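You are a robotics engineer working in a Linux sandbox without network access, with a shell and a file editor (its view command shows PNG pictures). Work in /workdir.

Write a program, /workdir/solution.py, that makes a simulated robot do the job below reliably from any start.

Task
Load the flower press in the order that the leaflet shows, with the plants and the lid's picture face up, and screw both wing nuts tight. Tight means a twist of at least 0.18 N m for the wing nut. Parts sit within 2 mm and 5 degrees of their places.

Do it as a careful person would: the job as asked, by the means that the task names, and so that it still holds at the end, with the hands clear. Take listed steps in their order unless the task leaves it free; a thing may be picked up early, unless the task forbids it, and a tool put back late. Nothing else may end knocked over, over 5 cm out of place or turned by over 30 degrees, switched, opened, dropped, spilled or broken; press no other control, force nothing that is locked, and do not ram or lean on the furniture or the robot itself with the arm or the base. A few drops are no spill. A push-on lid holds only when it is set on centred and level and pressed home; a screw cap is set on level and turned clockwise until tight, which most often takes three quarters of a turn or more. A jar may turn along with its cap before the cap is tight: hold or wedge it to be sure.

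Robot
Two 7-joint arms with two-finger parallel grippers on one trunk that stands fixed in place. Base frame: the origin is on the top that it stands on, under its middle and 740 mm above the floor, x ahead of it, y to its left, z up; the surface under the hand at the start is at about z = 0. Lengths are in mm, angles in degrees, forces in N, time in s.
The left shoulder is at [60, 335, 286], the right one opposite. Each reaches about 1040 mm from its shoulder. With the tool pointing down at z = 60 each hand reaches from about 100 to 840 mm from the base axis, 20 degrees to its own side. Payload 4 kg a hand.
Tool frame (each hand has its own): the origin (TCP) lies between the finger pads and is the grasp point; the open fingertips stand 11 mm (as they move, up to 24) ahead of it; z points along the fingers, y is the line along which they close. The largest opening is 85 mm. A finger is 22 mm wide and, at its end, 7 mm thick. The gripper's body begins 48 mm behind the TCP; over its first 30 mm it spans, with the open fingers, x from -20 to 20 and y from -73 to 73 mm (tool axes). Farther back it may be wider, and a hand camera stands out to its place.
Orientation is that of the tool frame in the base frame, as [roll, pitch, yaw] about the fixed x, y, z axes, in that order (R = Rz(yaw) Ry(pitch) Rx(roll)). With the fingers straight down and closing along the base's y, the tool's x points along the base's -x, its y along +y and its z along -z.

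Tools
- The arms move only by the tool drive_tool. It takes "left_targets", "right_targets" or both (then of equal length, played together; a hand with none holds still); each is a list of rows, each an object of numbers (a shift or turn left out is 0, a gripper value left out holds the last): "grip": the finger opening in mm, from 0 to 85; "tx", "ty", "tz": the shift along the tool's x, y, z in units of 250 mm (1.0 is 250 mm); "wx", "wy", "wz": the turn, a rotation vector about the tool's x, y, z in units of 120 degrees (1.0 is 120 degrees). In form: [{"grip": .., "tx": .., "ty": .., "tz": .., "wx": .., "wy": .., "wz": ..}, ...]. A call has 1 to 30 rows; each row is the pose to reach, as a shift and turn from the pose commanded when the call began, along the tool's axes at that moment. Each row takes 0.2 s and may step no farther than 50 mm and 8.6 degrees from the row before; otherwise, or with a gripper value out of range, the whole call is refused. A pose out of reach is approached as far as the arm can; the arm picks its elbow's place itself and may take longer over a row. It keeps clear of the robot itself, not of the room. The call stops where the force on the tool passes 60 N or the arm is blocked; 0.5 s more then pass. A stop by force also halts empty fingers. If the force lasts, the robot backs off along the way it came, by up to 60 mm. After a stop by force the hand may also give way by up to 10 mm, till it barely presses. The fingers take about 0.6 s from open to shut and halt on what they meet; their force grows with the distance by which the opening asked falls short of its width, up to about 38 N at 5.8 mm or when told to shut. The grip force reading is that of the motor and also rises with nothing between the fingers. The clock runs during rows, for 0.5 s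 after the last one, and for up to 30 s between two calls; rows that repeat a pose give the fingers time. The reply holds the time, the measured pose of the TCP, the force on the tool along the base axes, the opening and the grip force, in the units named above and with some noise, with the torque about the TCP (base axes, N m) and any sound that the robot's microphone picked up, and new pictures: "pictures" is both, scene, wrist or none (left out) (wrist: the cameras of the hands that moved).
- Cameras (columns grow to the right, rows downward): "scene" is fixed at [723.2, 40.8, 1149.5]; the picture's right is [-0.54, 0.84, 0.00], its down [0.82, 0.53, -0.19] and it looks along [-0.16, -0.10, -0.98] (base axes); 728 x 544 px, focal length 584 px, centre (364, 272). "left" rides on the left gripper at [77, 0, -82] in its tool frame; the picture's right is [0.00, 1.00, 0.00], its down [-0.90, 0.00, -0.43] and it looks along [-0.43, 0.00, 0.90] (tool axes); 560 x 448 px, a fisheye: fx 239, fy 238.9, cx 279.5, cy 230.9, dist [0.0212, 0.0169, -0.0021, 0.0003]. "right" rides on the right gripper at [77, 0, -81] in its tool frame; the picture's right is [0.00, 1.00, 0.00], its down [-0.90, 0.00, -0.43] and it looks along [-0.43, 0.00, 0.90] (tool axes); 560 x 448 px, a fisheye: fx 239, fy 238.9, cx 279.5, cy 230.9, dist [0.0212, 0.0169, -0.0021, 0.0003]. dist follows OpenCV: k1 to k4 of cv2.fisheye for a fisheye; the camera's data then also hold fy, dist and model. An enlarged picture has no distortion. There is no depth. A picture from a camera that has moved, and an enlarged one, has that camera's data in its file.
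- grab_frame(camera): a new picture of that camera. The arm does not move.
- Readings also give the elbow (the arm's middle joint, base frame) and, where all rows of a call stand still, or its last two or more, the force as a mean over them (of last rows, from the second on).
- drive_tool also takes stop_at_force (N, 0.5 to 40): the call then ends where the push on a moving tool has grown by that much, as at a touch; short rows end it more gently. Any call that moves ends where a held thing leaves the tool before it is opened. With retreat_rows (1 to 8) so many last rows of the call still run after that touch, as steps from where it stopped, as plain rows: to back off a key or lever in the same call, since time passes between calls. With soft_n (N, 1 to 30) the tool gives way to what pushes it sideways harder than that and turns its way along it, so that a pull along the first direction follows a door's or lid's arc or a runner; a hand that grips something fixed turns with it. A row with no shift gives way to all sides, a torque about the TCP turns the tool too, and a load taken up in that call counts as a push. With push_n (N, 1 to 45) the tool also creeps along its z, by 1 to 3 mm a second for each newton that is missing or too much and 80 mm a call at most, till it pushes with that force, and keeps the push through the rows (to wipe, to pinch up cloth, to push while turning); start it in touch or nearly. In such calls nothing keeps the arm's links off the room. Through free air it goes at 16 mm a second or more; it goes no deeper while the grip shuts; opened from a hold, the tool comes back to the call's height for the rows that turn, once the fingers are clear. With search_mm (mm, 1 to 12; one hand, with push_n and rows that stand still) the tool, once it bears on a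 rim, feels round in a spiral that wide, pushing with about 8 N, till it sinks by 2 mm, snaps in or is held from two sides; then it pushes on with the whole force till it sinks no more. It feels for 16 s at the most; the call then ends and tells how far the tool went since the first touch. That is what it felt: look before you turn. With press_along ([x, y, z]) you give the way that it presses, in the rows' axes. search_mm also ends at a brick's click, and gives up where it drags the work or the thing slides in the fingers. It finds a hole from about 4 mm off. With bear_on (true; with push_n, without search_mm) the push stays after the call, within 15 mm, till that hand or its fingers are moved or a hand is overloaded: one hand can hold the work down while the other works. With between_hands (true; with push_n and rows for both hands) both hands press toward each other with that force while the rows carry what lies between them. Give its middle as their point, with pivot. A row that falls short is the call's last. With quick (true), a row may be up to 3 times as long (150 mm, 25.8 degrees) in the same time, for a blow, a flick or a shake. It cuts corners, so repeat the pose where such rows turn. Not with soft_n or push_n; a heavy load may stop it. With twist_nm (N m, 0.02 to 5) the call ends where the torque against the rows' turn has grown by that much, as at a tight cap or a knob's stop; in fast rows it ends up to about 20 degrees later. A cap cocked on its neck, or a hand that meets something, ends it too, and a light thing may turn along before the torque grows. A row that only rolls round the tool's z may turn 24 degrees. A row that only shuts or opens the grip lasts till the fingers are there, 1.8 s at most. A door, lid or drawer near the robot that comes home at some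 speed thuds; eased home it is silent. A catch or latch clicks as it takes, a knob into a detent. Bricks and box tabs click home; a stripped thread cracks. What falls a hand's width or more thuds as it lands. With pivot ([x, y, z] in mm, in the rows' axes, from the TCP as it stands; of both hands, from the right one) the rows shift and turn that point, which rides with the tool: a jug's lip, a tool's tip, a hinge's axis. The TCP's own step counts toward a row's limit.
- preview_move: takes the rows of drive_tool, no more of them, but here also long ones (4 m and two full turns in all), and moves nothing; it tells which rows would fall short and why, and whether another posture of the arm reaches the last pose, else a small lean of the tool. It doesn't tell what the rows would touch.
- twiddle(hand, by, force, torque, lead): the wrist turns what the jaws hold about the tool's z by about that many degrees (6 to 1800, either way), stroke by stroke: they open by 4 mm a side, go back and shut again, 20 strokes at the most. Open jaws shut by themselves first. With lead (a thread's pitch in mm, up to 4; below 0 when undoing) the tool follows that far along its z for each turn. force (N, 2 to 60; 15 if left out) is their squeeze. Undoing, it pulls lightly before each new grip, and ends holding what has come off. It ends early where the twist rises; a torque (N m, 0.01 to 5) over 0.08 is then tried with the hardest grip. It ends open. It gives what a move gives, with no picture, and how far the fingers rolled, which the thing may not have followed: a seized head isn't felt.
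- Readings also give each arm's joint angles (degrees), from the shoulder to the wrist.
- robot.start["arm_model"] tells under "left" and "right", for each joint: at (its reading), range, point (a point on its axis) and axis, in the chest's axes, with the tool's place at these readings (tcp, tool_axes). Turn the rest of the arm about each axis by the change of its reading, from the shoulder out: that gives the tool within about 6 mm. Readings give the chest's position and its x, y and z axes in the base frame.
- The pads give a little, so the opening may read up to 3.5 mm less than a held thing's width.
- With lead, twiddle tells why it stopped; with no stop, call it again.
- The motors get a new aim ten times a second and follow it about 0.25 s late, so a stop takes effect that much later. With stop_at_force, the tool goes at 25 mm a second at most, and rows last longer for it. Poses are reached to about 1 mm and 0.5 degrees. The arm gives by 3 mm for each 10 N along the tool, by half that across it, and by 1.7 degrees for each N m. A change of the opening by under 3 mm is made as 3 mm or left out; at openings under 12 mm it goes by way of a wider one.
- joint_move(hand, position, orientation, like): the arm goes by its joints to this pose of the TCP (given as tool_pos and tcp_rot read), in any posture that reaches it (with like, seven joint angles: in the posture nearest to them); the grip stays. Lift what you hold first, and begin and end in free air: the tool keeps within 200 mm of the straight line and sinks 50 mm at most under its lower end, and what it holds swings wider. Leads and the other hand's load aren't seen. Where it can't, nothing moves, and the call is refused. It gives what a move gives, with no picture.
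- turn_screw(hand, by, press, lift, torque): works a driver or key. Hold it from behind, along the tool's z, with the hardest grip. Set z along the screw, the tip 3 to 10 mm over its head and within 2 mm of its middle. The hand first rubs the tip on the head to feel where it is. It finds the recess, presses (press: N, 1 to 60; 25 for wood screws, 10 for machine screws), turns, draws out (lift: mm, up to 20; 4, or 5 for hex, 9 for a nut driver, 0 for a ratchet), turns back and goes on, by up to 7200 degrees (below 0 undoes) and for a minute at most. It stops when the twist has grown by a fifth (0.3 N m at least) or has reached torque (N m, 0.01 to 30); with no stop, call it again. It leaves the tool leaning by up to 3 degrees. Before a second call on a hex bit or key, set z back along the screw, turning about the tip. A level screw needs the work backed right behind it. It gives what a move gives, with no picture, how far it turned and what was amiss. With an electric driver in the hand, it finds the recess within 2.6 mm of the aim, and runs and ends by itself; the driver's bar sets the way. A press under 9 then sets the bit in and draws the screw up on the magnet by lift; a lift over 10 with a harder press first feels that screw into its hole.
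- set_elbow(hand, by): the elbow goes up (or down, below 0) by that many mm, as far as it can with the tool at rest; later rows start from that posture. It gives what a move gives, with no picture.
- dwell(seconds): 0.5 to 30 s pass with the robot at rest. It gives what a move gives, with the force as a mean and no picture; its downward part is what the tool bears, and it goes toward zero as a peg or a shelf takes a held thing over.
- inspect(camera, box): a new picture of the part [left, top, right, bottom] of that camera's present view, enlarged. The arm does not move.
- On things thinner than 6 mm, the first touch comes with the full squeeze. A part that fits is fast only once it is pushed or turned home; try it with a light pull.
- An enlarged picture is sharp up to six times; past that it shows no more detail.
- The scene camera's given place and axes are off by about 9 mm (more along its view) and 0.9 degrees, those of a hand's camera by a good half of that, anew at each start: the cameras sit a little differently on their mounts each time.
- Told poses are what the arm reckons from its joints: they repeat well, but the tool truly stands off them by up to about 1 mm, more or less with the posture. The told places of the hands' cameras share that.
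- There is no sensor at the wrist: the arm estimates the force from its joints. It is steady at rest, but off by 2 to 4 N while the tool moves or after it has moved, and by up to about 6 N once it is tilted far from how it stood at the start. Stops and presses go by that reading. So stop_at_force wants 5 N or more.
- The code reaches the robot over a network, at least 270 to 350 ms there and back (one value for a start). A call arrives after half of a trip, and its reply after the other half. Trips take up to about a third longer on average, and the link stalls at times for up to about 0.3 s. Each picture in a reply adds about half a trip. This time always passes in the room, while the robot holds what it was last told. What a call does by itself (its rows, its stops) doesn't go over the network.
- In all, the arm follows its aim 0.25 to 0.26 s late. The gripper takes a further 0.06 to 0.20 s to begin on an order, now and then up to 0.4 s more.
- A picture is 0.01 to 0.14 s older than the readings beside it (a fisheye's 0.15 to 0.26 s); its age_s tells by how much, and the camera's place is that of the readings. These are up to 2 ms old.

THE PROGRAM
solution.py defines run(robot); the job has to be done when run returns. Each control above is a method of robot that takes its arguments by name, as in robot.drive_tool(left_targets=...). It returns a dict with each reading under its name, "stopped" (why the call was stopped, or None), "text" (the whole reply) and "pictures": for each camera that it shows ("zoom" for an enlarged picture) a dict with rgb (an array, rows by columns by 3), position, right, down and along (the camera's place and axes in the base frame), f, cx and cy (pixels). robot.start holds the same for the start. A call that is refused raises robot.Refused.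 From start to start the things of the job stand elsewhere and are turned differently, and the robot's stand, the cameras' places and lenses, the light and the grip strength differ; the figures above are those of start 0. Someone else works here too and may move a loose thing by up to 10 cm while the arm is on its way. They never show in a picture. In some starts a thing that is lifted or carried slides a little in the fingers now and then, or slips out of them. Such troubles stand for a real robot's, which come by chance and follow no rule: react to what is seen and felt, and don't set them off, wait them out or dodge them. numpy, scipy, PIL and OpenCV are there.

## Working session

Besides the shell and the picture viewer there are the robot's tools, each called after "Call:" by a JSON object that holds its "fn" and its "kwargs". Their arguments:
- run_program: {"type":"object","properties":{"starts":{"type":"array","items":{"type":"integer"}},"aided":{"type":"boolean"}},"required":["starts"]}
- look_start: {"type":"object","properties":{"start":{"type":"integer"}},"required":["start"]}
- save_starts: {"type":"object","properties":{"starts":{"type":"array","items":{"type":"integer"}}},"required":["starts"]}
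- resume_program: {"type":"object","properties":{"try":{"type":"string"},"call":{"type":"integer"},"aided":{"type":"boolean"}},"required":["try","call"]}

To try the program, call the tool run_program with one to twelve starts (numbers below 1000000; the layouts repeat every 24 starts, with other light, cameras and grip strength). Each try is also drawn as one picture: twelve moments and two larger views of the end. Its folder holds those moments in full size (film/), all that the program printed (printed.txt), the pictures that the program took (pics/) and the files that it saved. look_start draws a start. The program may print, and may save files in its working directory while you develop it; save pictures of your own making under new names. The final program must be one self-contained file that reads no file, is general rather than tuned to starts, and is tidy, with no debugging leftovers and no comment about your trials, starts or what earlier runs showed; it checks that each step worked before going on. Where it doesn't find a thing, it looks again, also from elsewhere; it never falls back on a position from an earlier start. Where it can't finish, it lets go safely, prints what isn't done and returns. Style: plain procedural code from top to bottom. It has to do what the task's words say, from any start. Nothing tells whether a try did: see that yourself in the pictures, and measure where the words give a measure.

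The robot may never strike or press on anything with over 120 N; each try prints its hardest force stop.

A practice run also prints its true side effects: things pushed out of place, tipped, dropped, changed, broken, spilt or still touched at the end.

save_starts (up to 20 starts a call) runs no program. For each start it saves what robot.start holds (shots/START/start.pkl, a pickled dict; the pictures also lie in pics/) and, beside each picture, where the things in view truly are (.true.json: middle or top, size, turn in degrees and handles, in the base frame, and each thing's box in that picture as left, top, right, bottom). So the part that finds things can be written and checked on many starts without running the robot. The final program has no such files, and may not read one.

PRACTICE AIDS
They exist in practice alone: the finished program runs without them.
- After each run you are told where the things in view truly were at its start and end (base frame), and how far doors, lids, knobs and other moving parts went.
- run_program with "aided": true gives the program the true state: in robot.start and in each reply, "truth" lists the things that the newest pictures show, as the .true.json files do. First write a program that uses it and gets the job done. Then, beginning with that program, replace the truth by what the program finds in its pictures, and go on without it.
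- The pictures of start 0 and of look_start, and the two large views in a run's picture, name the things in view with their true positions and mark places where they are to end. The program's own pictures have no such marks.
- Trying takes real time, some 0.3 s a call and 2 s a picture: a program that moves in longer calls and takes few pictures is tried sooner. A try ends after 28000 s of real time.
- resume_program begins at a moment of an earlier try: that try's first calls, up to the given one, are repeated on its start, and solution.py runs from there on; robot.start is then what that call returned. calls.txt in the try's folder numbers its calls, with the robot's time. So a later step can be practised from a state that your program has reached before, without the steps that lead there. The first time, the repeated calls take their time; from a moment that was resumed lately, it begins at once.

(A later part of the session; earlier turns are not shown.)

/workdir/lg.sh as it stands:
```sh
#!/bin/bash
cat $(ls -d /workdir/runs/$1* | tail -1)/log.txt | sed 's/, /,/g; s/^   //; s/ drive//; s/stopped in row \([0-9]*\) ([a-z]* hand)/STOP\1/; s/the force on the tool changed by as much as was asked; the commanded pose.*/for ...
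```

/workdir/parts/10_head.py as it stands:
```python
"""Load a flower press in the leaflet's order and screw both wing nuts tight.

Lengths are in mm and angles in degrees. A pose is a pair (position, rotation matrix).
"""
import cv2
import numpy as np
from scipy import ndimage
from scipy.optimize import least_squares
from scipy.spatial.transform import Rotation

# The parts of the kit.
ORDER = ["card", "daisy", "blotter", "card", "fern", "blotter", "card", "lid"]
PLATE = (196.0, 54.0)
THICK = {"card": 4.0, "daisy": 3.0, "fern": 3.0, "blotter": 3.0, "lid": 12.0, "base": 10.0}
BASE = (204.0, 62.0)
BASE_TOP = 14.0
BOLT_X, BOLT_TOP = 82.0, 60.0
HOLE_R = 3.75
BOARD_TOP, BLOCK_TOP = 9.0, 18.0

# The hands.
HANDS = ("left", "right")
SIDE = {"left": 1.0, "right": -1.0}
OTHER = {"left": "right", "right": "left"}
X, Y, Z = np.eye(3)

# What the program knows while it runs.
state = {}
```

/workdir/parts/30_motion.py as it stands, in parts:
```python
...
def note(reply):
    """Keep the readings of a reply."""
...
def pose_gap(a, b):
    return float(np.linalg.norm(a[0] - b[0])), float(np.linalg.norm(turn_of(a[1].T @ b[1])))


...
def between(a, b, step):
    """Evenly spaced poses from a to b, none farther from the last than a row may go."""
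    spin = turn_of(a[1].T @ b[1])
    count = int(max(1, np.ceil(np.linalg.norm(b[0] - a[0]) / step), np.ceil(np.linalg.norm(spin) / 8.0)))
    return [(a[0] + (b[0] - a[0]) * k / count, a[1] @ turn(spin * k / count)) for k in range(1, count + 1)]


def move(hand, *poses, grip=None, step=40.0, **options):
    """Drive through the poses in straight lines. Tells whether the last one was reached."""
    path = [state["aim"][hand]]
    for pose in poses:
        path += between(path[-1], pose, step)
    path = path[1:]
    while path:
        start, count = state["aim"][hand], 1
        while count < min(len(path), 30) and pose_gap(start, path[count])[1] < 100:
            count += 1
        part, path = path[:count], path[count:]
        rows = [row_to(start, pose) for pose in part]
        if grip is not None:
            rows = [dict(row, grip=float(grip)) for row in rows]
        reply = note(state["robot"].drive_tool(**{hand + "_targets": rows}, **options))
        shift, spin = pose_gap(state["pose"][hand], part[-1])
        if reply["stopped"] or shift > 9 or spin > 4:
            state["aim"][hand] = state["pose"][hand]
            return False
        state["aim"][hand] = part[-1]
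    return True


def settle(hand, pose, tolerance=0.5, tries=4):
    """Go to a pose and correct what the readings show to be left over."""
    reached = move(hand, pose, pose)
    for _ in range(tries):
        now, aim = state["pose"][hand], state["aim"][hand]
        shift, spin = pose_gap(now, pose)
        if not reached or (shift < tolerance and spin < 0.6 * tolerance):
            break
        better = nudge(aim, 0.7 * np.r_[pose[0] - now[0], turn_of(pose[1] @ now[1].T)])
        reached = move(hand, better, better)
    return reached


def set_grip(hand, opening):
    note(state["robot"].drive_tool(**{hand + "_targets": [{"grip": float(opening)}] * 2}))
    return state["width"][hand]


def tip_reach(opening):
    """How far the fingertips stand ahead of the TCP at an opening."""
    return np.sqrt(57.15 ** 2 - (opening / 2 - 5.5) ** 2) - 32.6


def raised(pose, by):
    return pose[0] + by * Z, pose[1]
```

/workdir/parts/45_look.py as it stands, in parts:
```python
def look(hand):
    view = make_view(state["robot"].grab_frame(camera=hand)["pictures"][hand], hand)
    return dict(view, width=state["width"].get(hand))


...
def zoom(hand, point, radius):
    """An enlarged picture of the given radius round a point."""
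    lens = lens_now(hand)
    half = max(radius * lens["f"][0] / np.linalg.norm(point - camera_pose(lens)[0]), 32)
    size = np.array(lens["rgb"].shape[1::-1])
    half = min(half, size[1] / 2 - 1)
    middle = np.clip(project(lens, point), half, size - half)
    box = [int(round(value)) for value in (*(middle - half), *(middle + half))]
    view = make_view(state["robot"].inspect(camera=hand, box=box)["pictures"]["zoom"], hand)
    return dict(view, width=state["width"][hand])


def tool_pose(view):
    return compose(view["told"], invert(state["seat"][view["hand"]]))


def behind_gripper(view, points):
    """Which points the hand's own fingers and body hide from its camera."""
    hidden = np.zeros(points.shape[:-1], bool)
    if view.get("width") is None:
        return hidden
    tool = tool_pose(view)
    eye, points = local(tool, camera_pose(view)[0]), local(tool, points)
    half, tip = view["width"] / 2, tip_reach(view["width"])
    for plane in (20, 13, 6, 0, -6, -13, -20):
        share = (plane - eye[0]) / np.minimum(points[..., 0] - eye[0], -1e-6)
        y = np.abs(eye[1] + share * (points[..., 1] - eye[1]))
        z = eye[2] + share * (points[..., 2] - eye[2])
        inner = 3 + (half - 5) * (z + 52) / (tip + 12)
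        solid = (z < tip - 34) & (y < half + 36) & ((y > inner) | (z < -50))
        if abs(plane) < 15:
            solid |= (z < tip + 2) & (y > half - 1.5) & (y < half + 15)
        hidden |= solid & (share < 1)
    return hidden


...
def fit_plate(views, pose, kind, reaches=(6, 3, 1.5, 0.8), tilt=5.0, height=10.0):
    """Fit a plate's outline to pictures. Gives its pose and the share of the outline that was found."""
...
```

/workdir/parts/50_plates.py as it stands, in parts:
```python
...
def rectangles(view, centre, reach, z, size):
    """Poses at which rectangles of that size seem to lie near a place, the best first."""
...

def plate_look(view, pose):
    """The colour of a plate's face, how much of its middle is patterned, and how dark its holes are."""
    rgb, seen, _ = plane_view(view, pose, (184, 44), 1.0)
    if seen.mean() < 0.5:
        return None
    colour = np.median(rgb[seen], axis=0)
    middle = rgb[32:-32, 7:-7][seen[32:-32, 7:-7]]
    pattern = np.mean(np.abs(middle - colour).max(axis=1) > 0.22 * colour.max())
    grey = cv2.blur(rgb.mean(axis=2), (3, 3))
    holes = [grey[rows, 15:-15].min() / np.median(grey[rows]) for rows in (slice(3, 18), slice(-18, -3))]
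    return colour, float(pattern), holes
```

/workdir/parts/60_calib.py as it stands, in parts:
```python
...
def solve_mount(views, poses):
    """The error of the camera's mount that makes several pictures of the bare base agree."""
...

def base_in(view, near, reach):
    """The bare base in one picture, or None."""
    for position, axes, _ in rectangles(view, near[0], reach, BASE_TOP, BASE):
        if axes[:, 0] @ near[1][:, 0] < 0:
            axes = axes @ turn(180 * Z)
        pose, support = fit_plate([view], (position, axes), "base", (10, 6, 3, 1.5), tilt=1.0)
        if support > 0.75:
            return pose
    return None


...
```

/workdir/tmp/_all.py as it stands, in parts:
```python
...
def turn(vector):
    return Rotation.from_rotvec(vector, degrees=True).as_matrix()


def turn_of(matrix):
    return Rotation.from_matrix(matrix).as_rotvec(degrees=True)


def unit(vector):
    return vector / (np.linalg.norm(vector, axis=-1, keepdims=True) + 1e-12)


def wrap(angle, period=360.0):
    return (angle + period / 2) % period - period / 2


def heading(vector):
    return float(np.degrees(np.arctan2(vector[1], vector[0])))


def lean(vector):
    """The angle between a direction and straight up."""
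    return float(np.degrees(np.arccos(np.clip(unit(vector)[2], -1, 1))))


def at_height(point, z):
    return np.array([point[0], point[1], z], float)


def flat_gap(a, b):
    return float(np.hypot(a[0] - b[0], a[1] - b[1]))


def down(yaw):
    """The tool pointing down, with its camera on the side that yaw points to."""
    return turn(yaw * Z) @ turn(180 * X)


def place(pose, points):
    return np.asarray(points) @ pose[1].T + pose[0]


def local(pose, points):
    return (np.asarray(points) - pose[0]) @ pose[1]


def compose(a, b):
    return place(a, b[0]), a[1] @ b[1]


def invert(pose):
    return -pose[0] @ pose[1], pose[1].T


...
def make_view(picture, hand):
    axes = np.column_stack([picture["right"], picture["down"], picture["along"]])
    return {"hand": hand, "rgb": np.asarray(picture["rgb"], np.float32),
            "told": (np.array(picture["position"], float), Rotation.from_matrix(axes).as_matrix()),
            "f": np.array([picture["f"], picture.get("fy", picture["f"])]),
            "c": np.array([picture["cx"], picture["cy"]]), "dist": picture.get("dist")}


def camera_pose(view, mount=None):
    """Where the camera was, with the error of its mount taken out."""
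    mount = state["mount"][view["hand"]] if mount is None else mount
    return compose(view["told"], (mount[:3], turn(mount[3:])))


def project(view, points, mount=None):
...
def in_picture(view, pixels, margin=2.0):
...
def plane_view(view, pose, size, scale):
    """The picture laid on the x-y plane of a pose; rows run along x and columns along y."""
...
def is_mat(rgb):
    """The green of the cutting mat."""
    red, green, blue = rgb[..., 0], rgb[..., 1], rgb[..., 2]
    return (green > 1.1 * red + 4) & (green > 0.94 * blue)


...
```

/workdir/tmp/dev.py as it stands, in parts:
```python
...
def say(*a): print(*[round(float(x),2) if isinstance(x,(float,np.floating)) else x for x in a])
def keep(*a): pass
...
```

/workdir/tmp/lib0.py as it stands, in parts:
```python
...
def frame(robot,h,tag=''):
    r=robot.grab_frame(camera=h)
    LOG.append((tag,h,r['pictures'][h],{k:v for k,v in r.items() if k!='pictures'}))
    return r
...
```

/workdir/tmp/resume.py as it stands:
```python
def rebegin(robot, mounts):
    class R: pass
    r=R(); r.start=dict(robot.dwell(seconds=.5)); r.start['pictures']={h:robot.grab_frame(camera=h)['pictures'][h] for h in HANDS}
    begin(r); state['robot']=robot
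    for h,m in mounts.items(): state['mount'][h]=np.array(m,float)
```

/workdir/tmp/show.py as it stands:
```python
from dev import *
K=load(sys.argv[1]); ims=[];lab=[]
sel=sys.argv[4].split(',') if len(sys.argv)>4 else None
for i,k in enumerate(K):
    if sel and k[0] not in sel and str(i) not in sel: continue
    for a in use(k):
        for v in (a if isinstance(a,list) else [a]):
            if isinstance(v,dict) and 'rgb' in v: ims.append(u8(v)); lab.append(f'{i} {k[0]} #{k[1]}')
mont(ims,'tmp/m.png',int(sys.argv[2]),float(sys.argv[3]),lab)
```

View /workdir/tmp/m.png

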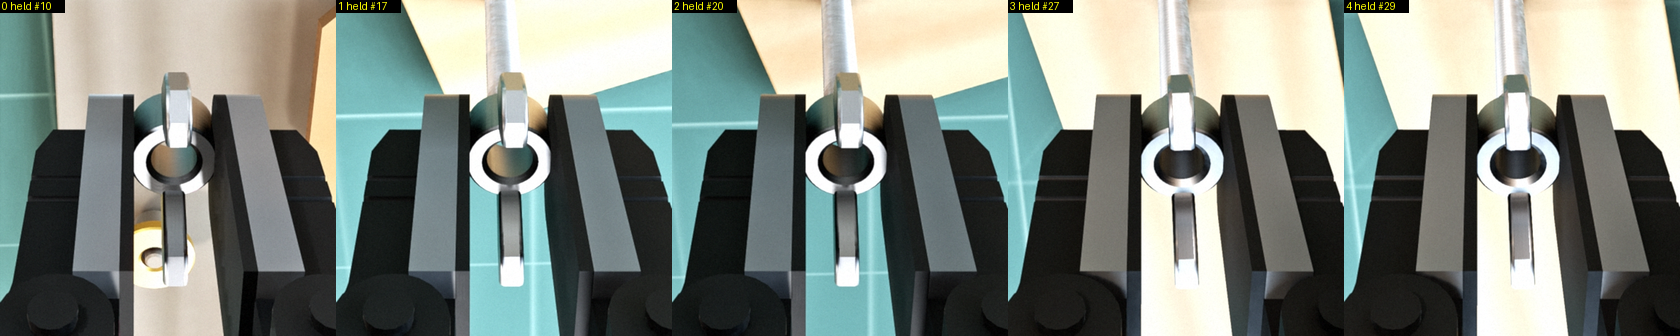

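```bash
cd /workdir
cat >> parts/30_motion.py <<'E'

def yaw_of(axes):
    """The tool's turn about the vertical, counted so that the wrist never has to wind past its stop."""
    swing = np.cross(axes[:, 2], -Z)
    upright = turn(unit(swing) * lean(-axes[:, 2])) @ axes
    return wrap(heading(upright[:, 0]) - 45) + 45


def wrist_span(hand, pose):
    """How far the wrist would be from the shoulder."""
    return float(np.linalg.norm(place(pose, -WRIST_BACK * Z) - [60, 335 * SIDE[hand], 286]))


def travel(hand, pose, height=100.0, **options):
    """Go to a pose by way of a safe height, keeping wide of the leaflet and the shoulder."""
    start = state["aim"][hand]
    first = (at_height(start[0], max(start[0][2], height)), start[1])
    last = (at_height(pose[0], max(pose[0][2], height)), pose[1])
    way = [first]
    if flat_gap(first[0], last[0]) > 150 and first[0][0] < FREE_X:
        way.append((np.array([FREE_X, *first[0][1:]]), first[1]))
    entry = (np.array([FREE_X, *last[0][1:]]), last[1])
    ending = [entry, last] if flat_gap(first[0], last[0]) > 150 and last[0][0] < FREE_X else [last]
    yaws = yaw_of(first[1]), yaw_of(last[1])
    if abs(yaws[1] - yaws[0]) > 120:
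        way.append(((way[-1][0] + ending[0][0]) / 2, down(np.mean(yaws))))
    return move(hand, *way, *ending, pose, **options)


def park(hand):
    pose = (np.array([440, 450 * SIDE[hand], 230.0]), down(150))
    if pose_gap(state["aim"][hand], pose)[0] > 5:
        travel(hand, pose, 130)

E
python3 - <<'E'
s=open('parts/10_head.py').read()
s=s.replace("X, Y, Z = np.eye(3)","WRIST_BACK = 310.0\nFREE_X = 420.0\nX, Y, Z = np.eye(3)")
open('parts/10_head.py','w').write(s)

s=open('parts/30_motion.py').read()
s=s.replace('''    for pose in poses:
        path += between(path[-1], pose, step)
    path = path[1:]
''','''    for pose in poses:
        if max(pose_gap(path[-1], pose)) > 0.01:
            path += between(path[-1], pose, step)
    path = path[1:] + path[-1:]
''').replace("move(hand, pose, pose)","move(hand, pose)").replace("move(hand, better, better)","move(hand, better)")
open('parts/30_motion.py','w').write(s)

s=open('parts/45_look.py').read()
s=s.replace("half = max(radius * lens[\"f\"][0] / np.linalg.norm(point - camera_pose(lens)[0]), 32)","half = max(radius * lens[\"f\"][0] / np.linalg.norm(point - camera_pose(lens)[0]), 20)")
s=s.replace("inner = 3 + (half - 5) * (z + 52) / (tip + 12)","inner = 8 + (half - 8) * (z + 50) / (tip + 14)")
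s+='''
def edge_maps(view, blur):
    """For eight directions, how clearly each pixel lies on an edge across that direction (0 to 1)."""
    image = cv2.GaussianBlur(view["rgb"], (0, 0), blur)
    dx, dy = (cv2.Sobel(image, cv2.CV_32F, *order) * (blur / 3.2) for order in ((1, 0), (0, 1)))
    xx, xy, yy = (dx * dx).sum(axis=2), (dx * dy).sum(axis=2), (dy * dy).sum(axis=2)
    size = np.sqrt(xx + yy)
    direction = 0.5 * np.arctan2(2 * xy, xx - yy)
    clear = size / (size + 14)
    return np.array([clear * np.cos(direction - k * np.pi / 8) ** 8 for k in range(8)], np.float32)


def shift_scores(view, maps, points, tangents, reach):
    """How well a model's edges fit the picture for each shift of up to reach pixels."""
    pixels = project(view, points)
    along = project(view, points + 0.1 * tangents) - pixels
    bins = np.round(np.arctan2(along[:, 0], -along[:, 1]) * 8 / np.pi).astype(int) % 8
    usable = in_picture(view, pixels, reach + 1)
    total = np.zeros((2 * reach + 1, 2 * reach + 1), np.float32)
    for k, (column, row) in zip(bins[usable], np.round(pixels[usable]).astype(int)):
        total += maps[k, row - reach:row + reach + 1, column - reach:column + reach + 1]
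    return total / len(points)


def on_plane(view, pixel, z):
    """The point at height z that a pixel of an enlarged picture shows."""
    eye, axes = camera_pose(view)
    ray = axes @ np.append((pixel - view["c"]) / view["f"], 1.0)
    return eye + ray * (z - eye[2]) / ray[2]


def ring(centre, radius, count):
    angles = np.arange(count) * 2 * np.pi / count
    outward = np.column_stack([np.cos(angles), np.sin(angles), np.zeros(count)])
    return centre + radius * outward, np.cross(Z, outward)


def best_shift(view, points, tangents, centre, reach):
    """Slide a level model over an enlarged picture. Gives where its centre fits best, and how well."""
    scale = view["f"][0] / np.linalg.norm(centre - camera_pose(view)[0])
    span = int(reach * scale)
    scores = shift_scores(view, edge_maps(view, max(0.12 * scale, 1.0)), points, tangents, span)
    scores = cv2.GaussianBlur(scores, (0, 0), 0.06 * scale)
    row, column = np.unravel_index(np.argmax(scores), scores.shape)
    return on_plane(view, project(view, centre) + [column - span, row - span], centre[2]), float(scores.max())

'''
open('parts/45_look.py','w').write(s)

s=open('parts/50_plates.py').read()
s=s[:s.index('def plate_look')]+'''def kind_in(view, pose):
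    """Which plate an enlarged picture of its middle shows, or None."""
    rgb, seen, points = plane_view(view, pose, (80, 44), 2.0)
    seen &= ~behind_gripper(view, points)
    if seen.mean() < 0.3:
        return None
    red, green, blue = (rgb[seen] + 1).T
    if np.mean((red > 1.12 * green) & (blue > 1.0 * green)) > 0.15:
        return "daisy"
    if np.mean((blue > 1.1 * red) & (blue > 1.0 * green)) > 0.25:
        return "fern"
    if np.median(blue / red) > 0.86:
        return "blotter" if np.median(green / red) < 1.1 else None
    if np.mean(green < 0.7 * np.percentile(green, 80)) > 0.14:
        return "lid"
    return "card"


def has_holes(view, pose):
    """Whether dark holes show at both ends, as on every plate but the base."""
    rgb, seen, _ = plane_view(view, pose, (184, 24), 1.0)
    grey = cv2.blur(rgb.mean(axis=2), (3, 3))
    return all(not seen[rows].all() or grey[rows, 7:-7].min() < 0.8 * np.median(grey[rows])
               for rows in (slice(3, 18), slice(-18, -3)))


def on_press(position):
    return "press" in state and flat_gap(position, state["press"][0]) < 12


def plates_in(view, centre, reach):
    """The poses of the loose plates that one picture shows near a place, the nearest first."""
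    poses = []
    for position, axes, _ in rectangles(view, centre, reach, 20, PLATE):
        pose, support = fit_plate([view], (position, axes), "card", (8, 5, 3, 1.5))
        say("  cand", position, pose[0], lean(pose[1][:, 2]), support)
        if support > 0.55 and lean(pose[1][:, 2]) < 25 and -12 < pose[0][2] < 75 and not on_press(pose[0]):
            poses.append(pose)
    return sorted(poses, key=lambda pose: flat_gap(pose[0], centre))


def remember(kind, pose):
    state["plates"] = [plate for plate in state["plates"] if flat_gap(plate["pose"][0], pose[0]) > 30]
    if kind is not None:
        state["plates"].append({"kind": kind, "pose": pose})


def survey_plates(hand, x, y):
    """Look down from a height and list the loose plates round that place."""
    travel(hand, (np.array([x, y, 215.0]), down(180)), 130, grip=85)
    view = look(hand)
    keep("survey", view)
    centre = np.array([x, y, 0.0])
    for pose in plates_in(view, centre, 260):
        if all(flat_gap(plate["pose"][0], pose[0]) > 15 for plate in state["plates"]):
            close = zoom(hand, pose[0], 40)
            kind = kind_in(close, pose)
            keep("kind", close, pose, kind)
            say("plate", kind, pose[0], heading(pose[1][:, 0]), lean(pose[1][:, 2]))
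            remember(kind, pose)

'''
open('parts/50_plates.py','w').write(s)

s=open('parts/60_calib.py').read()
s=s[:s.index('def base_in')]+'''def base_in(view, centre, reach):
    """The bare base in one picture, or None."""
    best, least = None, np.inf
    for position, axes, _ in rectangles(view, centre, reach, BASE_TOP, BASE):
        pose, support = fit_plate([view], (position, axes), "base", (10, 6, 3, 1.5), tilt=1.0)
        rim, _, _ = plane_view(view, pose, (BASE[0] + 16, BASE[1] + 30), 0.5)
        alone = np.mean(is_mat(rim[:, [0, -1]]))
        doubt = 1 - support + 1 - alone + abs(pose[0][2] - BASE_TOP) / 40
        say("  base?", pose[0], support, alone, doubt)
        if support > 0.7 and alone > 0.5 and doubt < least:
            best, least = pose, doubt
    return best if best is None or best[1][1, 0] > 0 else (best[0], best[1] @ turn(180 * Z))


def find_base(hand):
    for x, y in ((500, 0), (500, 120), (500, -120), (600, 0)):
        travel(hand, (np.array([x, y, 200.0]), down(180)), 130, grip=85)
        base = base_in(look(hand), np.array([x - 20, y, 0.0]), 200)
        if base is not None:
            return base
    return None


def calibrate(hand):
    """Measure how the hand's camera sits on its mount, from several views of the bare base."""
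    park(OTHER[hand])
    for _ in range(3):
        base = state.get("press") or find_base(hand)
        if base is None:
            return False
        views, poses = [], []
        for yaw, x, y, z in ((180, 30, 0, 180), (180, 30, 0, 90), (90, 0, -40, 90), (0, -30, 0, 90),
                             (90, 90, -40, 130), (90, -70, -40, 130)):
            travel(hand, (at_height(base[0], z) + [x, y, 0], down(yaw)), 90, grip=85)
            view = look(hand)
            keep("calib", view)
            pose = base_in(view, base[0], 60)
            if pose is not None:
                views.append(view)
                poses.append(pose)
        state.pop("press", None)
        if len(views) >= 5:
            mount, base, worst = solve_mount(views, poses)
            say("cal", hand, len(views), mount, base[0], heading(base[1][:, 0]), worst)
            if worst < 1.2:
                state["mount"][hand], state["press"] = mount, base
                return True
    return False

'''
open('parts/60_calib.py','w').write(s)
E
cat > parts/65_press.py <<'E'

# ---------------------------------------------------------------- finding the press

def bolt_tip(end):
    return at_height(place(state["press"], end * BOLT_X * X), BOLT_TOP)


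def bolt_edges(tip, eye):
    """The edges that the end of a bolt shows: its flat top, its chamfer and the sides of its shank."""
    flat, flat_tangents = ring(tip, 2.0, 24)
    rim, rim_tangents = ring(tip - 1.5 * Z, 3.0, 32)
    away = unit(at_height(tip - eye, 0))
    outer = (rim - tip) @ away > -0.5
    shank = np.array([tip + side * 3 * np.cross(Z, away) - depth * Z for side in (1, -1) for depth in np.arange(2.5, 7)])
    return (np.vstack([flat, rim[outer], shank]),
            np.vstack([flat_tangents, rim_tangents[outer], np.tile(Z, (len(shank), 1))]))


def find_bolt(hand, guess):
    view = zoom(hand, guess, 14)
    tip, score = best_shift(view, *bolt_edges(guess, camera_pose(view)[0]), guess, 6)
    keep("bolt", view, guess, tip)
    say("bolt", tip - guess, score)
    return tip if score > 0.33 else None


def camera_over(hand, point, axes, z):
    """The tool pose at height z that puts its camera straight over a point."""
    return at_height(point - axes @ camera_seat(hand), z), axes


def camera_seat(hand):
    return place(state["seat"][hand], state["mount"][hand][:3])


def stack_height():
    return BASE_TOP + sum(THICK[kind] for kind in state["stack"])


def press_in(view, centre, reach):
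    """The press in one picture, by the outline of what lies on top of it, or None."""
    top = state["stack"][-1] if state["stack"] else "base"
    best, least = None, 0.9
    for position, axes, _ in rectangles(view, centre, reach, stack_height(), BASE if len(state["stack"]) < 4 else PLATE):
        pose, support = fit_plate([view], (position, axes), top, (5, 3, 1.5), tilt=0.5, height=1.0)
        rim, _, _ = plane_view(view, pose, (BASE[0] + 16, BASE[1] + 70), 0.5)
        doubt = 1 - support + 1 - np.mean(is_mat(rim[:, [0, -1]]))
        doubt += any(flat_gap(plate["pose"][0], pose[0]) < 10 for plate in state["plates"])
        say("  press?", pose[0], support, doubt)
        if doubt < least:
            best, least = pose, doubt
    if best is None:
        return None
    yaw = heading(state["press"][1][:, 0])
    return at_height(best[0], BASE_TOP), turn((yaw + wrap(heading(best[1][:, 0]) - yaw, 180)) * Z)


def search_press(hand, axes, attempt):
    """Look for the press from higher up, past whatever the hand holds."""
    press = state["press"]
    side = (1, -1)[attempt % 2] * np.sign(press[1][0, 1])
    target = place(press, [40 * np.sign(axes[:, 0] @ press[1][:, 0]), 130 * side, 0])
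    target[0] = max(target[0], 370)
    travel(hand, camera_over(hand, target, axes, 190 + 20 * attempt), 110)
    view = look(hand)
    keep("search", view)
    state["press"] = press_in(view, press[0], 160) or press


def measure_press(hand, axes, z, aside):
    """Find both bolt tips closely, with the tool turned so and the camera that far to their side."""
    for attempt in range(4):
        press = state["press"]
        toward = np.sign(axes[:, 0] @ press[1][:, 0])
        beside = aside * press[1][:, 1] * np.sign(press[1][0, 1]) * (1, -1)[attempt // 2]
        tips = {}
        for end in (-toward, toward):
            travel(hand, camera_over(hand, bolt_tip(end) + beside, axes, z), z, step=30)
            tips[end] = find_bolt(hand, bolt_tip(end))
            if tips[end] is None:
                break
        else:
            say("spacing", np.linalg.norm(tips[1] - tips[-1]))
            if abs(np.linalg.norm(tips[1] - tips[-1]) - 2 * BOLT_X) < 1.6:
                state["press"] = (at_height((tips[1] + tips[-1]) / 2, BASE_TOP), turn(heading(tips[1] - tips[-1]) * Z))
                return True
        search_press(hand, axes, attempt)
    return False

E
cat > parts/70_stack.py <<'E'

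# ---------------------------------------------------------------- stacking the plates

def hand_for(position):
    return "left" if position[1] > state["press"][0][1] else "right"


def fingertip_corners(opening):
    """The corners of both fingertips in the tool's frame."""
    return np.array([[x, side * (opening / 2 + y), tip_reach(opening)]
                     for side in (1, -1) for x in (-11, 11) for y in (0, 7)])


def side_gaps(plate, along):
    """The free room beside each long edge of a plate, where a finger would go down at that place."""
    gaps = np.array([40.0, 40.0])
    others = [other["pose"] for other in state["plates"] if flat_gap(other["pose"][0], plate[0]) > 30]
    grid = np.array([[x, y, 0] for x in np.linspace(-98, 98, 99) for y in np.linspace(-27, 27, 10)])
    for other in others + [(at_height(state["press"][0], stack_height()), state["press"][1])]:
        x, y, z = local(plate, place(other, grid)).T
        near = (np.abs(x - along) < 15) & (z > -9)
        for k, side in enumerate((1, -1)):
            gaps[k] = min(gaps[k], np.min(side * y[near & (side * y > 0)] - PLATE[1] / 2, initial=40))
    return gaps


def plate_grasps(hand, plate, kind):
    """Ways to take a plate across its width, the best first, each with the room that it leaves the fingers."""
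    on_table = plate[0][2] - THICK[kind] < BLOCK_TOP - 4
    depth = 9.0 if kind == "lid" else THICK[kind] + (-0.6 if on_table else 3.0)
    options = []
    for flip in (0, 180):
        axes = plate[1] @ turn(flip * Z) @ turn(180 * X)
        for along in (-8, 0, -16, 10, -24, 20, -32, 30):
            offset = along * (1 if flip == 0 else -1)
            room = side_gaps(plate, offset).min()
            for pitch in (0, 6, 12, 18, 24):
                tilted = axes @ turn(-pitch * Y)
                lowest = (fingertip_corners(PLATE[1]) @ tilted.T @ plate[1][:, 2]).min()
                grasp = (place(plate, [offset, 0, -depth - lowest]), tilted)
                yaw = yaw_of(tilted)
                if wrist_span(hand, grasp) > 256 and -70 < yaw < 185:
                    cost = abs(along + 8) / 12 + pitch / 6 + abs(yaw - 90) / 120 + 3 * max(0, 14 - room)
                    options.append((cost, grasp, room))
    return [option[1:] for option in sorted(options, key=lambda option: option[0])]


def backed_off(pose, by):
    return pose[0] - by * pose[1][:, 2], pose[1]


def close_look(hand, plate):
    """Hover over a plate and measure it afresh. Gives its pose, or None if it isn't there."""
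    kind, pose = plate["kind"], plate["pose"]
    for _ in range(3):
        grasps = plate_grasps(hand, pose, kind)
        if not grasps:
            return None
        travel(hand, raised(grasps[0][0], 60), 110, grip=66)
        view = look(hand)
        keep("hover", view, pose)
        remember(None, pose)
        found = None
        for seen in plates_in(view, pose[0], 130):
            if found is None:
                close = zoom(hand, seen[0], 40)
                what = kind_in(close, seen)
                keep("kind", close, seen, what)
                remember(what, seen)
                found = seen if what == kind else None
            else:
                for other in state["plates"]:
                    if flat_gap(other["pose"][0], seen[0]) < 12:
                        other["pose"] = seen
        if found is None:
            return None
        found, support = fit_plate([view], found, kind, (2, 1))
        say("close", kind, found[0], heading(found[1][:, 0]), lean(found[1][:, 2]), support)
        steady = flat_gap(found[0], pose[0]) < 10 and abs(found[1][:, 0] @ pose[1][:, 0]) > 0.99
        pose = found
        remember(kind, pose)
        if steady:
            return pose
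    return None


def make_room(hand, pose, grasp):
    """Slide a plate away from a neighbour that leaves no room for a finger, with the shut fingertips."""
    gaps = side_gaps(pose, 0)
    away = pose[1][:, 1] * np.sign(gaps[0] - gaps[1])
    distance = np.clip(13.5 - gaps.min(), 3, min(8, abs(gaps[0] - gaps[1]) / 2 + 1))
    touch = (pose[0] - distance / 2 * away + tip_reach(0) * Z, down(yaw_of(grasp[1])))
    move(hand, raised(touch, 30), raised(touch, 4), grip=0, step=10)
    move(hand, raised(touch, -4), step=1, stop_at_force=5)
    start = raised(state["aim"][hand], -1.5)
    move(hand, start, (start[0] + distance * away, start[1]), step=1.5)
    move(hand, raised(state["aim"][hand], 50), step=10)


def holds(hand, width, margin=2.0):
    return abs(state["width"][hand] - width) < margin


def let_go(hand, opening, rise=45.0):
    set_grip(hand, opening)
    move(hand, raised(state["aim"][hand], 8), raised(state["aim"][hand], rise), step=20)


def pick_plate(hand, plate, attempt):
    """Take a plate. Gives its pose in the tool's frame, or None."""
    kind = plate["kind"]
    pose = close_look(hand, plate)
    if pose is None:
        return None
    grasps = plate_grasps(hand, pose, kind)
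    if not grasps:
        return None
    grasp, room = grasps[0] if attempt < 2 else grasps[min(3 * attempt, len(grasps) - 1)]
    say("grasp", grasp[0], yaw_of(grasp[1]), lean(-grasp[1][:, 2]), room)
    if room < 10.5 and attempt < 3:
        make_room(hand, pose, grasp)
        return None
    opening = PLATE[1] + np.clip(room - 7, 4, 11)
    move(hand, backed_off(grasp, 20), grip=opening, step=20)
    settle(hand, backed_off(grasp, 14), 0.7, 2)
    lower = compose(state["aim"][hand], (14 * Z, np.eye(3)))
    if not move(hand, lower, step=4, stop_at_force=6):
        move(hand, backed_off(state["aim"][hand], 50))
        return None
    set_grip(hand, PLATE[1] - (6 if kind == "lid" else 3.5))
    held = compose(invert(state["pose"][hand]), pose)
    if not holds(hand, PLATE[1] + 0.4):
        let_go(hand, opening)
        return None
    remember(None, pose)
    move(hand, raised(state["aim"][hand], 12), step=6)
    held = (held[0] * [1, 0, 1], held[1] if held[1][0, 0] > 0 else held[1] @ turn(180 * Z))
    return held


def measure_held(hand, held, kind, closely):
    """Where a plate sits in the fingers now, in the tool's frame, or None if it can't be made out."""
    view = look(hand)
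    tool = tool_pose(view)
    best, support = fit_plate([view], compose(tool, held), kind, (5, 3, 1.5, 0.8))
    if support < 0.7:
        for pitch in (0, -5, 5, -10, 10, -17, 17):
            for shift in (0, -10, 10):
                guess = compose(tool, compose((held[0] + shift * X, turn(pitch * Y)), (np.zeros(3), held[1])))
                pose, share = fit_plate([view], guess, kind, (8, 4, 2, 0.8))
                if share > support and abs(local(tool, pose[0])[1]) < 4:
                    best, support = pose, share
    views = [view]
    if closely and support > 0.5:
        views = [zoom(hand, place(best, x * X), 38) for x in (75, -80)]
        best, support = fit_plate(views, best, kind, (1.5, 0.8, 0.5))
    held = compose(invert(tool), best)
    keep("held", [view] + views[:2 * closely], best)
    say("held", kind, held[0], turn_of(held[1] @ turn(180 * X)), support)
    return held if support > 0.5 else None


def over_press(held, top, level=None):
    """The tool pose that puts a held plate over the bolts, with its face at that height."""
    press = state["press"]
    axes = press[1] if level is None or level[:, 0] @ press[1][:, 0] > 0 else press[1] @ turn(180 * Z)
    return compose((at_height(press[0], top), axes), invert(held))


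def thread_plate(hand, held, kind):
    """Lower a held plate over both bolts and let it go on the stack."""
    width = PLATE[1] + 0.4
    facing = turn(heading(state["press"][1][:, 0]) % 180 * Z)
    for _ in range(5):
        carry = over_press(held, BOLT_TOP + THICK[kind] + 14, facing)
        if not measure_press(hand, carry[1], carry[0][2], 48) or not holds(hand, width):
            return False
        held = measure_held(hand, held, kind, True)
        if held is None:
            return False
        ready = over_press(held, BOLT_TOP + THICK[kind] + 3, facing)
        move(hand, raised(ready, 9), step=20)
        settle(hand, ready, 0.5)
        entered = move(hand, raised(state["aim"][hand], -11), step=2.5, stop_at_force=6)
        if not holds(hand, width):
            return False
        now = measure_held(hand, held, kind, False)
        if entered and now is not None:
            ends = place(compose(state["pose"][hand], now), [BOLT_X * X, -BOLT_X * X])
            say("ends", ends[:, 2] - THICK[kind])
            if ends[:, 2].max() - THICK[kind] < BOLT_TOP - 4.5:
                lowest = min(place(state["pose"][hand], fingertip_corners(PLATE[1]))[:, 2].min() - 0.8,
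                             ends[:, 2].mean() - THICK[kind])
                move(hand, raised(state["aim"][hand], stack_height() + 0.3 - lowest), step=5, stop_at_force=6)
                let_go(hand, 64, 105 - state["aim"][hand][0][2])
                return True
        held = now or held
        move(hand, raised(state["aim"][hand], 30), step=8)
    return False


def plate_seated(hand, kind):
    """Whether the plate lies flat on the stack with its holes round the bolts."""
    press = state["press"]
    top = (at_height(press[0], stack_height() + THICK[kind]), press[1])
    view = look(hand)
    pose, support = fit_plate([view], top, kind, (2, 1.2, 0.8), tilt=2.0, height=3.0)
    keep("seated", view, pose)
    say("seated", kind, local(top, pose[0]), turn_of(pose[1] @ top[1].T), support)
    return True


def loose_plate(kind, hand):
    """A loose plate of that kind, on the hand's own side if there is one; looks round if none is known."""
    stations = [(x, y * SIDE[side], side) for x, y in ((470, 290), (400, 330), (600, 290), (520, 60))
                for side in (hand, OTHER[hand])]
    for station in [None] + stations:
        if station is not None:
            park(OTHER[station[2]])
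            survey_plates(station[2], *station[:2])
        plates = [plate for plate in state["plates"] if plate["kind"] == kind]
        if plates:
            return min(plates, key=lambda plate: hand_for(plate["pose"][0]) != hand)
    return None


def add_plate(kind):
    for attempt in range(7):
        plate = loose_plate(kind, state["busy"])
        if plate is None:
            return False
        hand = state["busy"] = hand_for(plate["pose"][0])
        park(OTHER[hand])
        held = pick_plate(hand, plate, attempt)
        if held is None:
            continue
        if thread_plate(hand, held, kind) and plate_seated(hand, kind):
            state["stack"].append(kind)
            return True
        say("FAILED to thread", kind)
        return False
    return False

E
cat > parts/90_run.py <<'E'

# ---------------------------------------------------------------- the job

def begin(robot):
    state.clear()
    state.update(robot=robot, pose={}, width={}, force={}, joints={}, lens={}, seat={}, plates=[], stack=[],
                 busy="right", mount={name: np.zeros(6) for name in (*HANDS, "scene")})
    note(robot.start)
    state["aim"] = dict(state["pose"])
    for hand in HANDS:
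        state["lens"][hand] = make_view(robot.start["pictures"][hand], hand)
        state["seat"][hand] = compose(invert(state["pose"][hand]), state["lens"][hand]["told"])

E
cat > tmp/e5.py <<'E'
def true(name):
    T=state['robot'].start['truth']; T=T['things'] if isinstance(T,dict) else T
    return [t for t in T if t['name']==name]
def run(robot):
    begin(robot)
    for h in HANDS:
        if not calibrate(h): say('NOCAL'); return
    for h in HANDS:
        survey_plates(h,470,290*SIDE[h]); park('left')
    for kind in ORDER:
        if not add_plate(kind): say('NOPLATE',kind); break
    say('STATE',{k:(state[k] if k!='mount' else {h:m.round(3).tolist() for h,m in state[k].items()}) for k in ('mount','stack')},state['press'][0],heading(state['press'][1][:,0]))
    for h in HANDS:
        if state['width'][h]<58: return
    for h in HANDS:
        park(OTHER[h])
        for x in (430,600):
            travel(h,(np.array([x,370*SIDE[h],170.]),down(180)),130,grip=85)
            keep('small',look(h))
        for t in true('wing nut'):
            c=np.array(t['centre'],float)
            if hand_for(c)!=h: continue
            vs=[]
            for yaw,off in ((180,70),(180,0),(60,0),(-60,0)):
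                R=down(yaw)
                travel(h,(at_height(c,75)-off*R[:,0],R),75)
                vs.append(zoom(h,c,30))
            keep('nut',vs,t)
        for t in true('brass washer'):
            c=np.array(t['centre'],float)
            if hand_for(c)!=h: continue
            R=down(90); vs=[]
            for off in (70,0):
                travel(h,(at_height(c,75)-off*R[:,0],R),75)
                vs.append(zoom(h,c,30))
            keep('washer',vs,t)
E
./mk.sh tmp/e5.py
```

```text
(no output)
```

Call:
{"fn": "run_program", "kwargs": {"starts": [7], "aided": true}}

```text
start 7: the program ran to its end; ended at 59 s after 43 calls; force stops 0; side effects: none; picture: runs/012_start7/film.png
truly, at the start (base frame, mm): flower press base middle [442.0, 71.0, 30.0], turned 108.0 degrees; corrugated card middle [422.0, -234.0, 20.0], turned 88.0 degrees; daisy sheet middle [586.0, -240.0, 20.0], turned 88.0 degrees; blotter middle [340.0, -232.0, 20.0], turned 88.0 degrees; corrugated card middle [578.0, 313.0, 20.0], turned 90.0 degrees; fern sheet middle [414.0, 313.0, 20.0], turned 90.0 degrees; blotter middle [496.0, 313.0, 20.0], turned 90.0 degrees; corrugated card middle [504.0, -237.0, 20.0], turned 88.0 degrees; press lid middle [253.0, 366.0, 17.0], turned -19.0 degrees; brass washer middle [544.0, -372.0, 20.0], turned 88.0 degrees; brass washer middle [540.0, 446.0, 20.0], turned 90.0 degrees; wing nut middle [469.0, -369.0, 19.0], turned 178.0 degrees; wing nut middle [387.0, 458.0, 15.0], turned -147.0 degrees; fern sheet board middle [455.0, 340.0, 11.0], turned 90.0 degrees; flower press leaflet middle [170.0, 32.0, 133.0], turned 90.0 degrees; daisy sheet board middle [462.0, -263.0, 11.0], turned 88.0 degrees
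truly, at the end (base frame, mm): flower press base middle [442.0, 71.0, 30.0], turned 108.0 degrees; corrugated card middle [422.0, -234.0, 20.0], turned 88.0 degrees; daisy sheet middle [586.0, -240.0, 20.0], turned 88.0 degrees; blotter middle [340.0, -232.0, 20.0], turned 88.0 degrees; corrugated card middle [578.0, 313.0, 20.0], turned 90.0 degrees; fern sheet middle [414.0, 313.0, 20.0], turned 90.0 degrees; blotter middle [496.0, 313.0, 20.0], turned 90.0 degrees; corrugated card middle [504.0, -237.0, 20.0], turned 88.0 degrees; press lid middle [253.0, 366.0, 17.0], turned -19.0 degrees; brass washer middle [544.0, -372.0, 20.0], turned 88.0 degrees; brass washer middle [540.0, 446.0, 20.0], turned 90.0 degrees; wing nut middle [469.0, -369.0, 19.0], turned 178.0 degrees; wing nut middle [387.0, 458.0, 15.0], turned -147.0 degrees; flower press leaflet middle [170.0, 32.0, 133.0], turned 90.0 degrees; daisy sheet board middle [462.0, -263.0, 11.0], turned 88.0 degrees; fern sheet board middle [455.0, 340.0, 11.0], turned 90.0 degrees
```

```bash
cd /workdir; ./lg.sh 012 150| grep -E '^\[|STOP|TEXT|Trace|Error|line' | grep -v -E ' cand | base\? ' | tr -s ' '
```

```text
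TEXT left hand out of reach,approached as far as the arm can: row 1 (row 1: joint 6,7 at its end (1 is at the shoulder); short by 2.0 mm and 4.0 degre
TEXT left hand out of reach,approached as far as the arm can: row 2 (row 2: joint 6,7 at its end (1 is at the shoulder); short by 31.0 mm and 1.0 degr
TEXT left hand out of reach,approached as far as the arm can: row 1 (row 1: joint 6,7 at its end (1 is at the shoulder); short by 1.0 mm and 3.0 degre
TEXT left hand out of reach,approached as far as the arm can: row 2 (row 2: joint 6,7 at its end (1 is at the shoulder); short by 32.0 mm and 1.0 degr
TEXT left hand out of reach,approached as far as the arm can: row 1 (row 1: joint 6,7 at its end (1 is at the shoulder); short by 1.0 mm and 3.0 degre
TEXT left hand out of reach,approached as far as the arm can: row 1 (row 1: joint 6,7 at its end (1 is at the shoulder); short by 33.0 mm and 1.0 degr
[43 59s] NOCAL
```

```bash
cd /workdir && ls && wc -l parts/* tmp/e5.py tmp/shim.py
```

```text
lg.sh
mk.sh
parts
pics
runs
shots
solution.py
start0
tmp
   31 parts/10_head.py
   61 parts/20_geom.py
  115 parts/30_motion.py
   56 parts/40_cam.py
  158 parts/45_look.py
  107 parts/50_plates.py
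   68 parts/60_calib.py
   89 parts/65_press.py
  243 parts/70_stack.py
   13 parts/90_run.py
   36 tmp/e5.py
   42 tmp/shim.py
 1019 total
```

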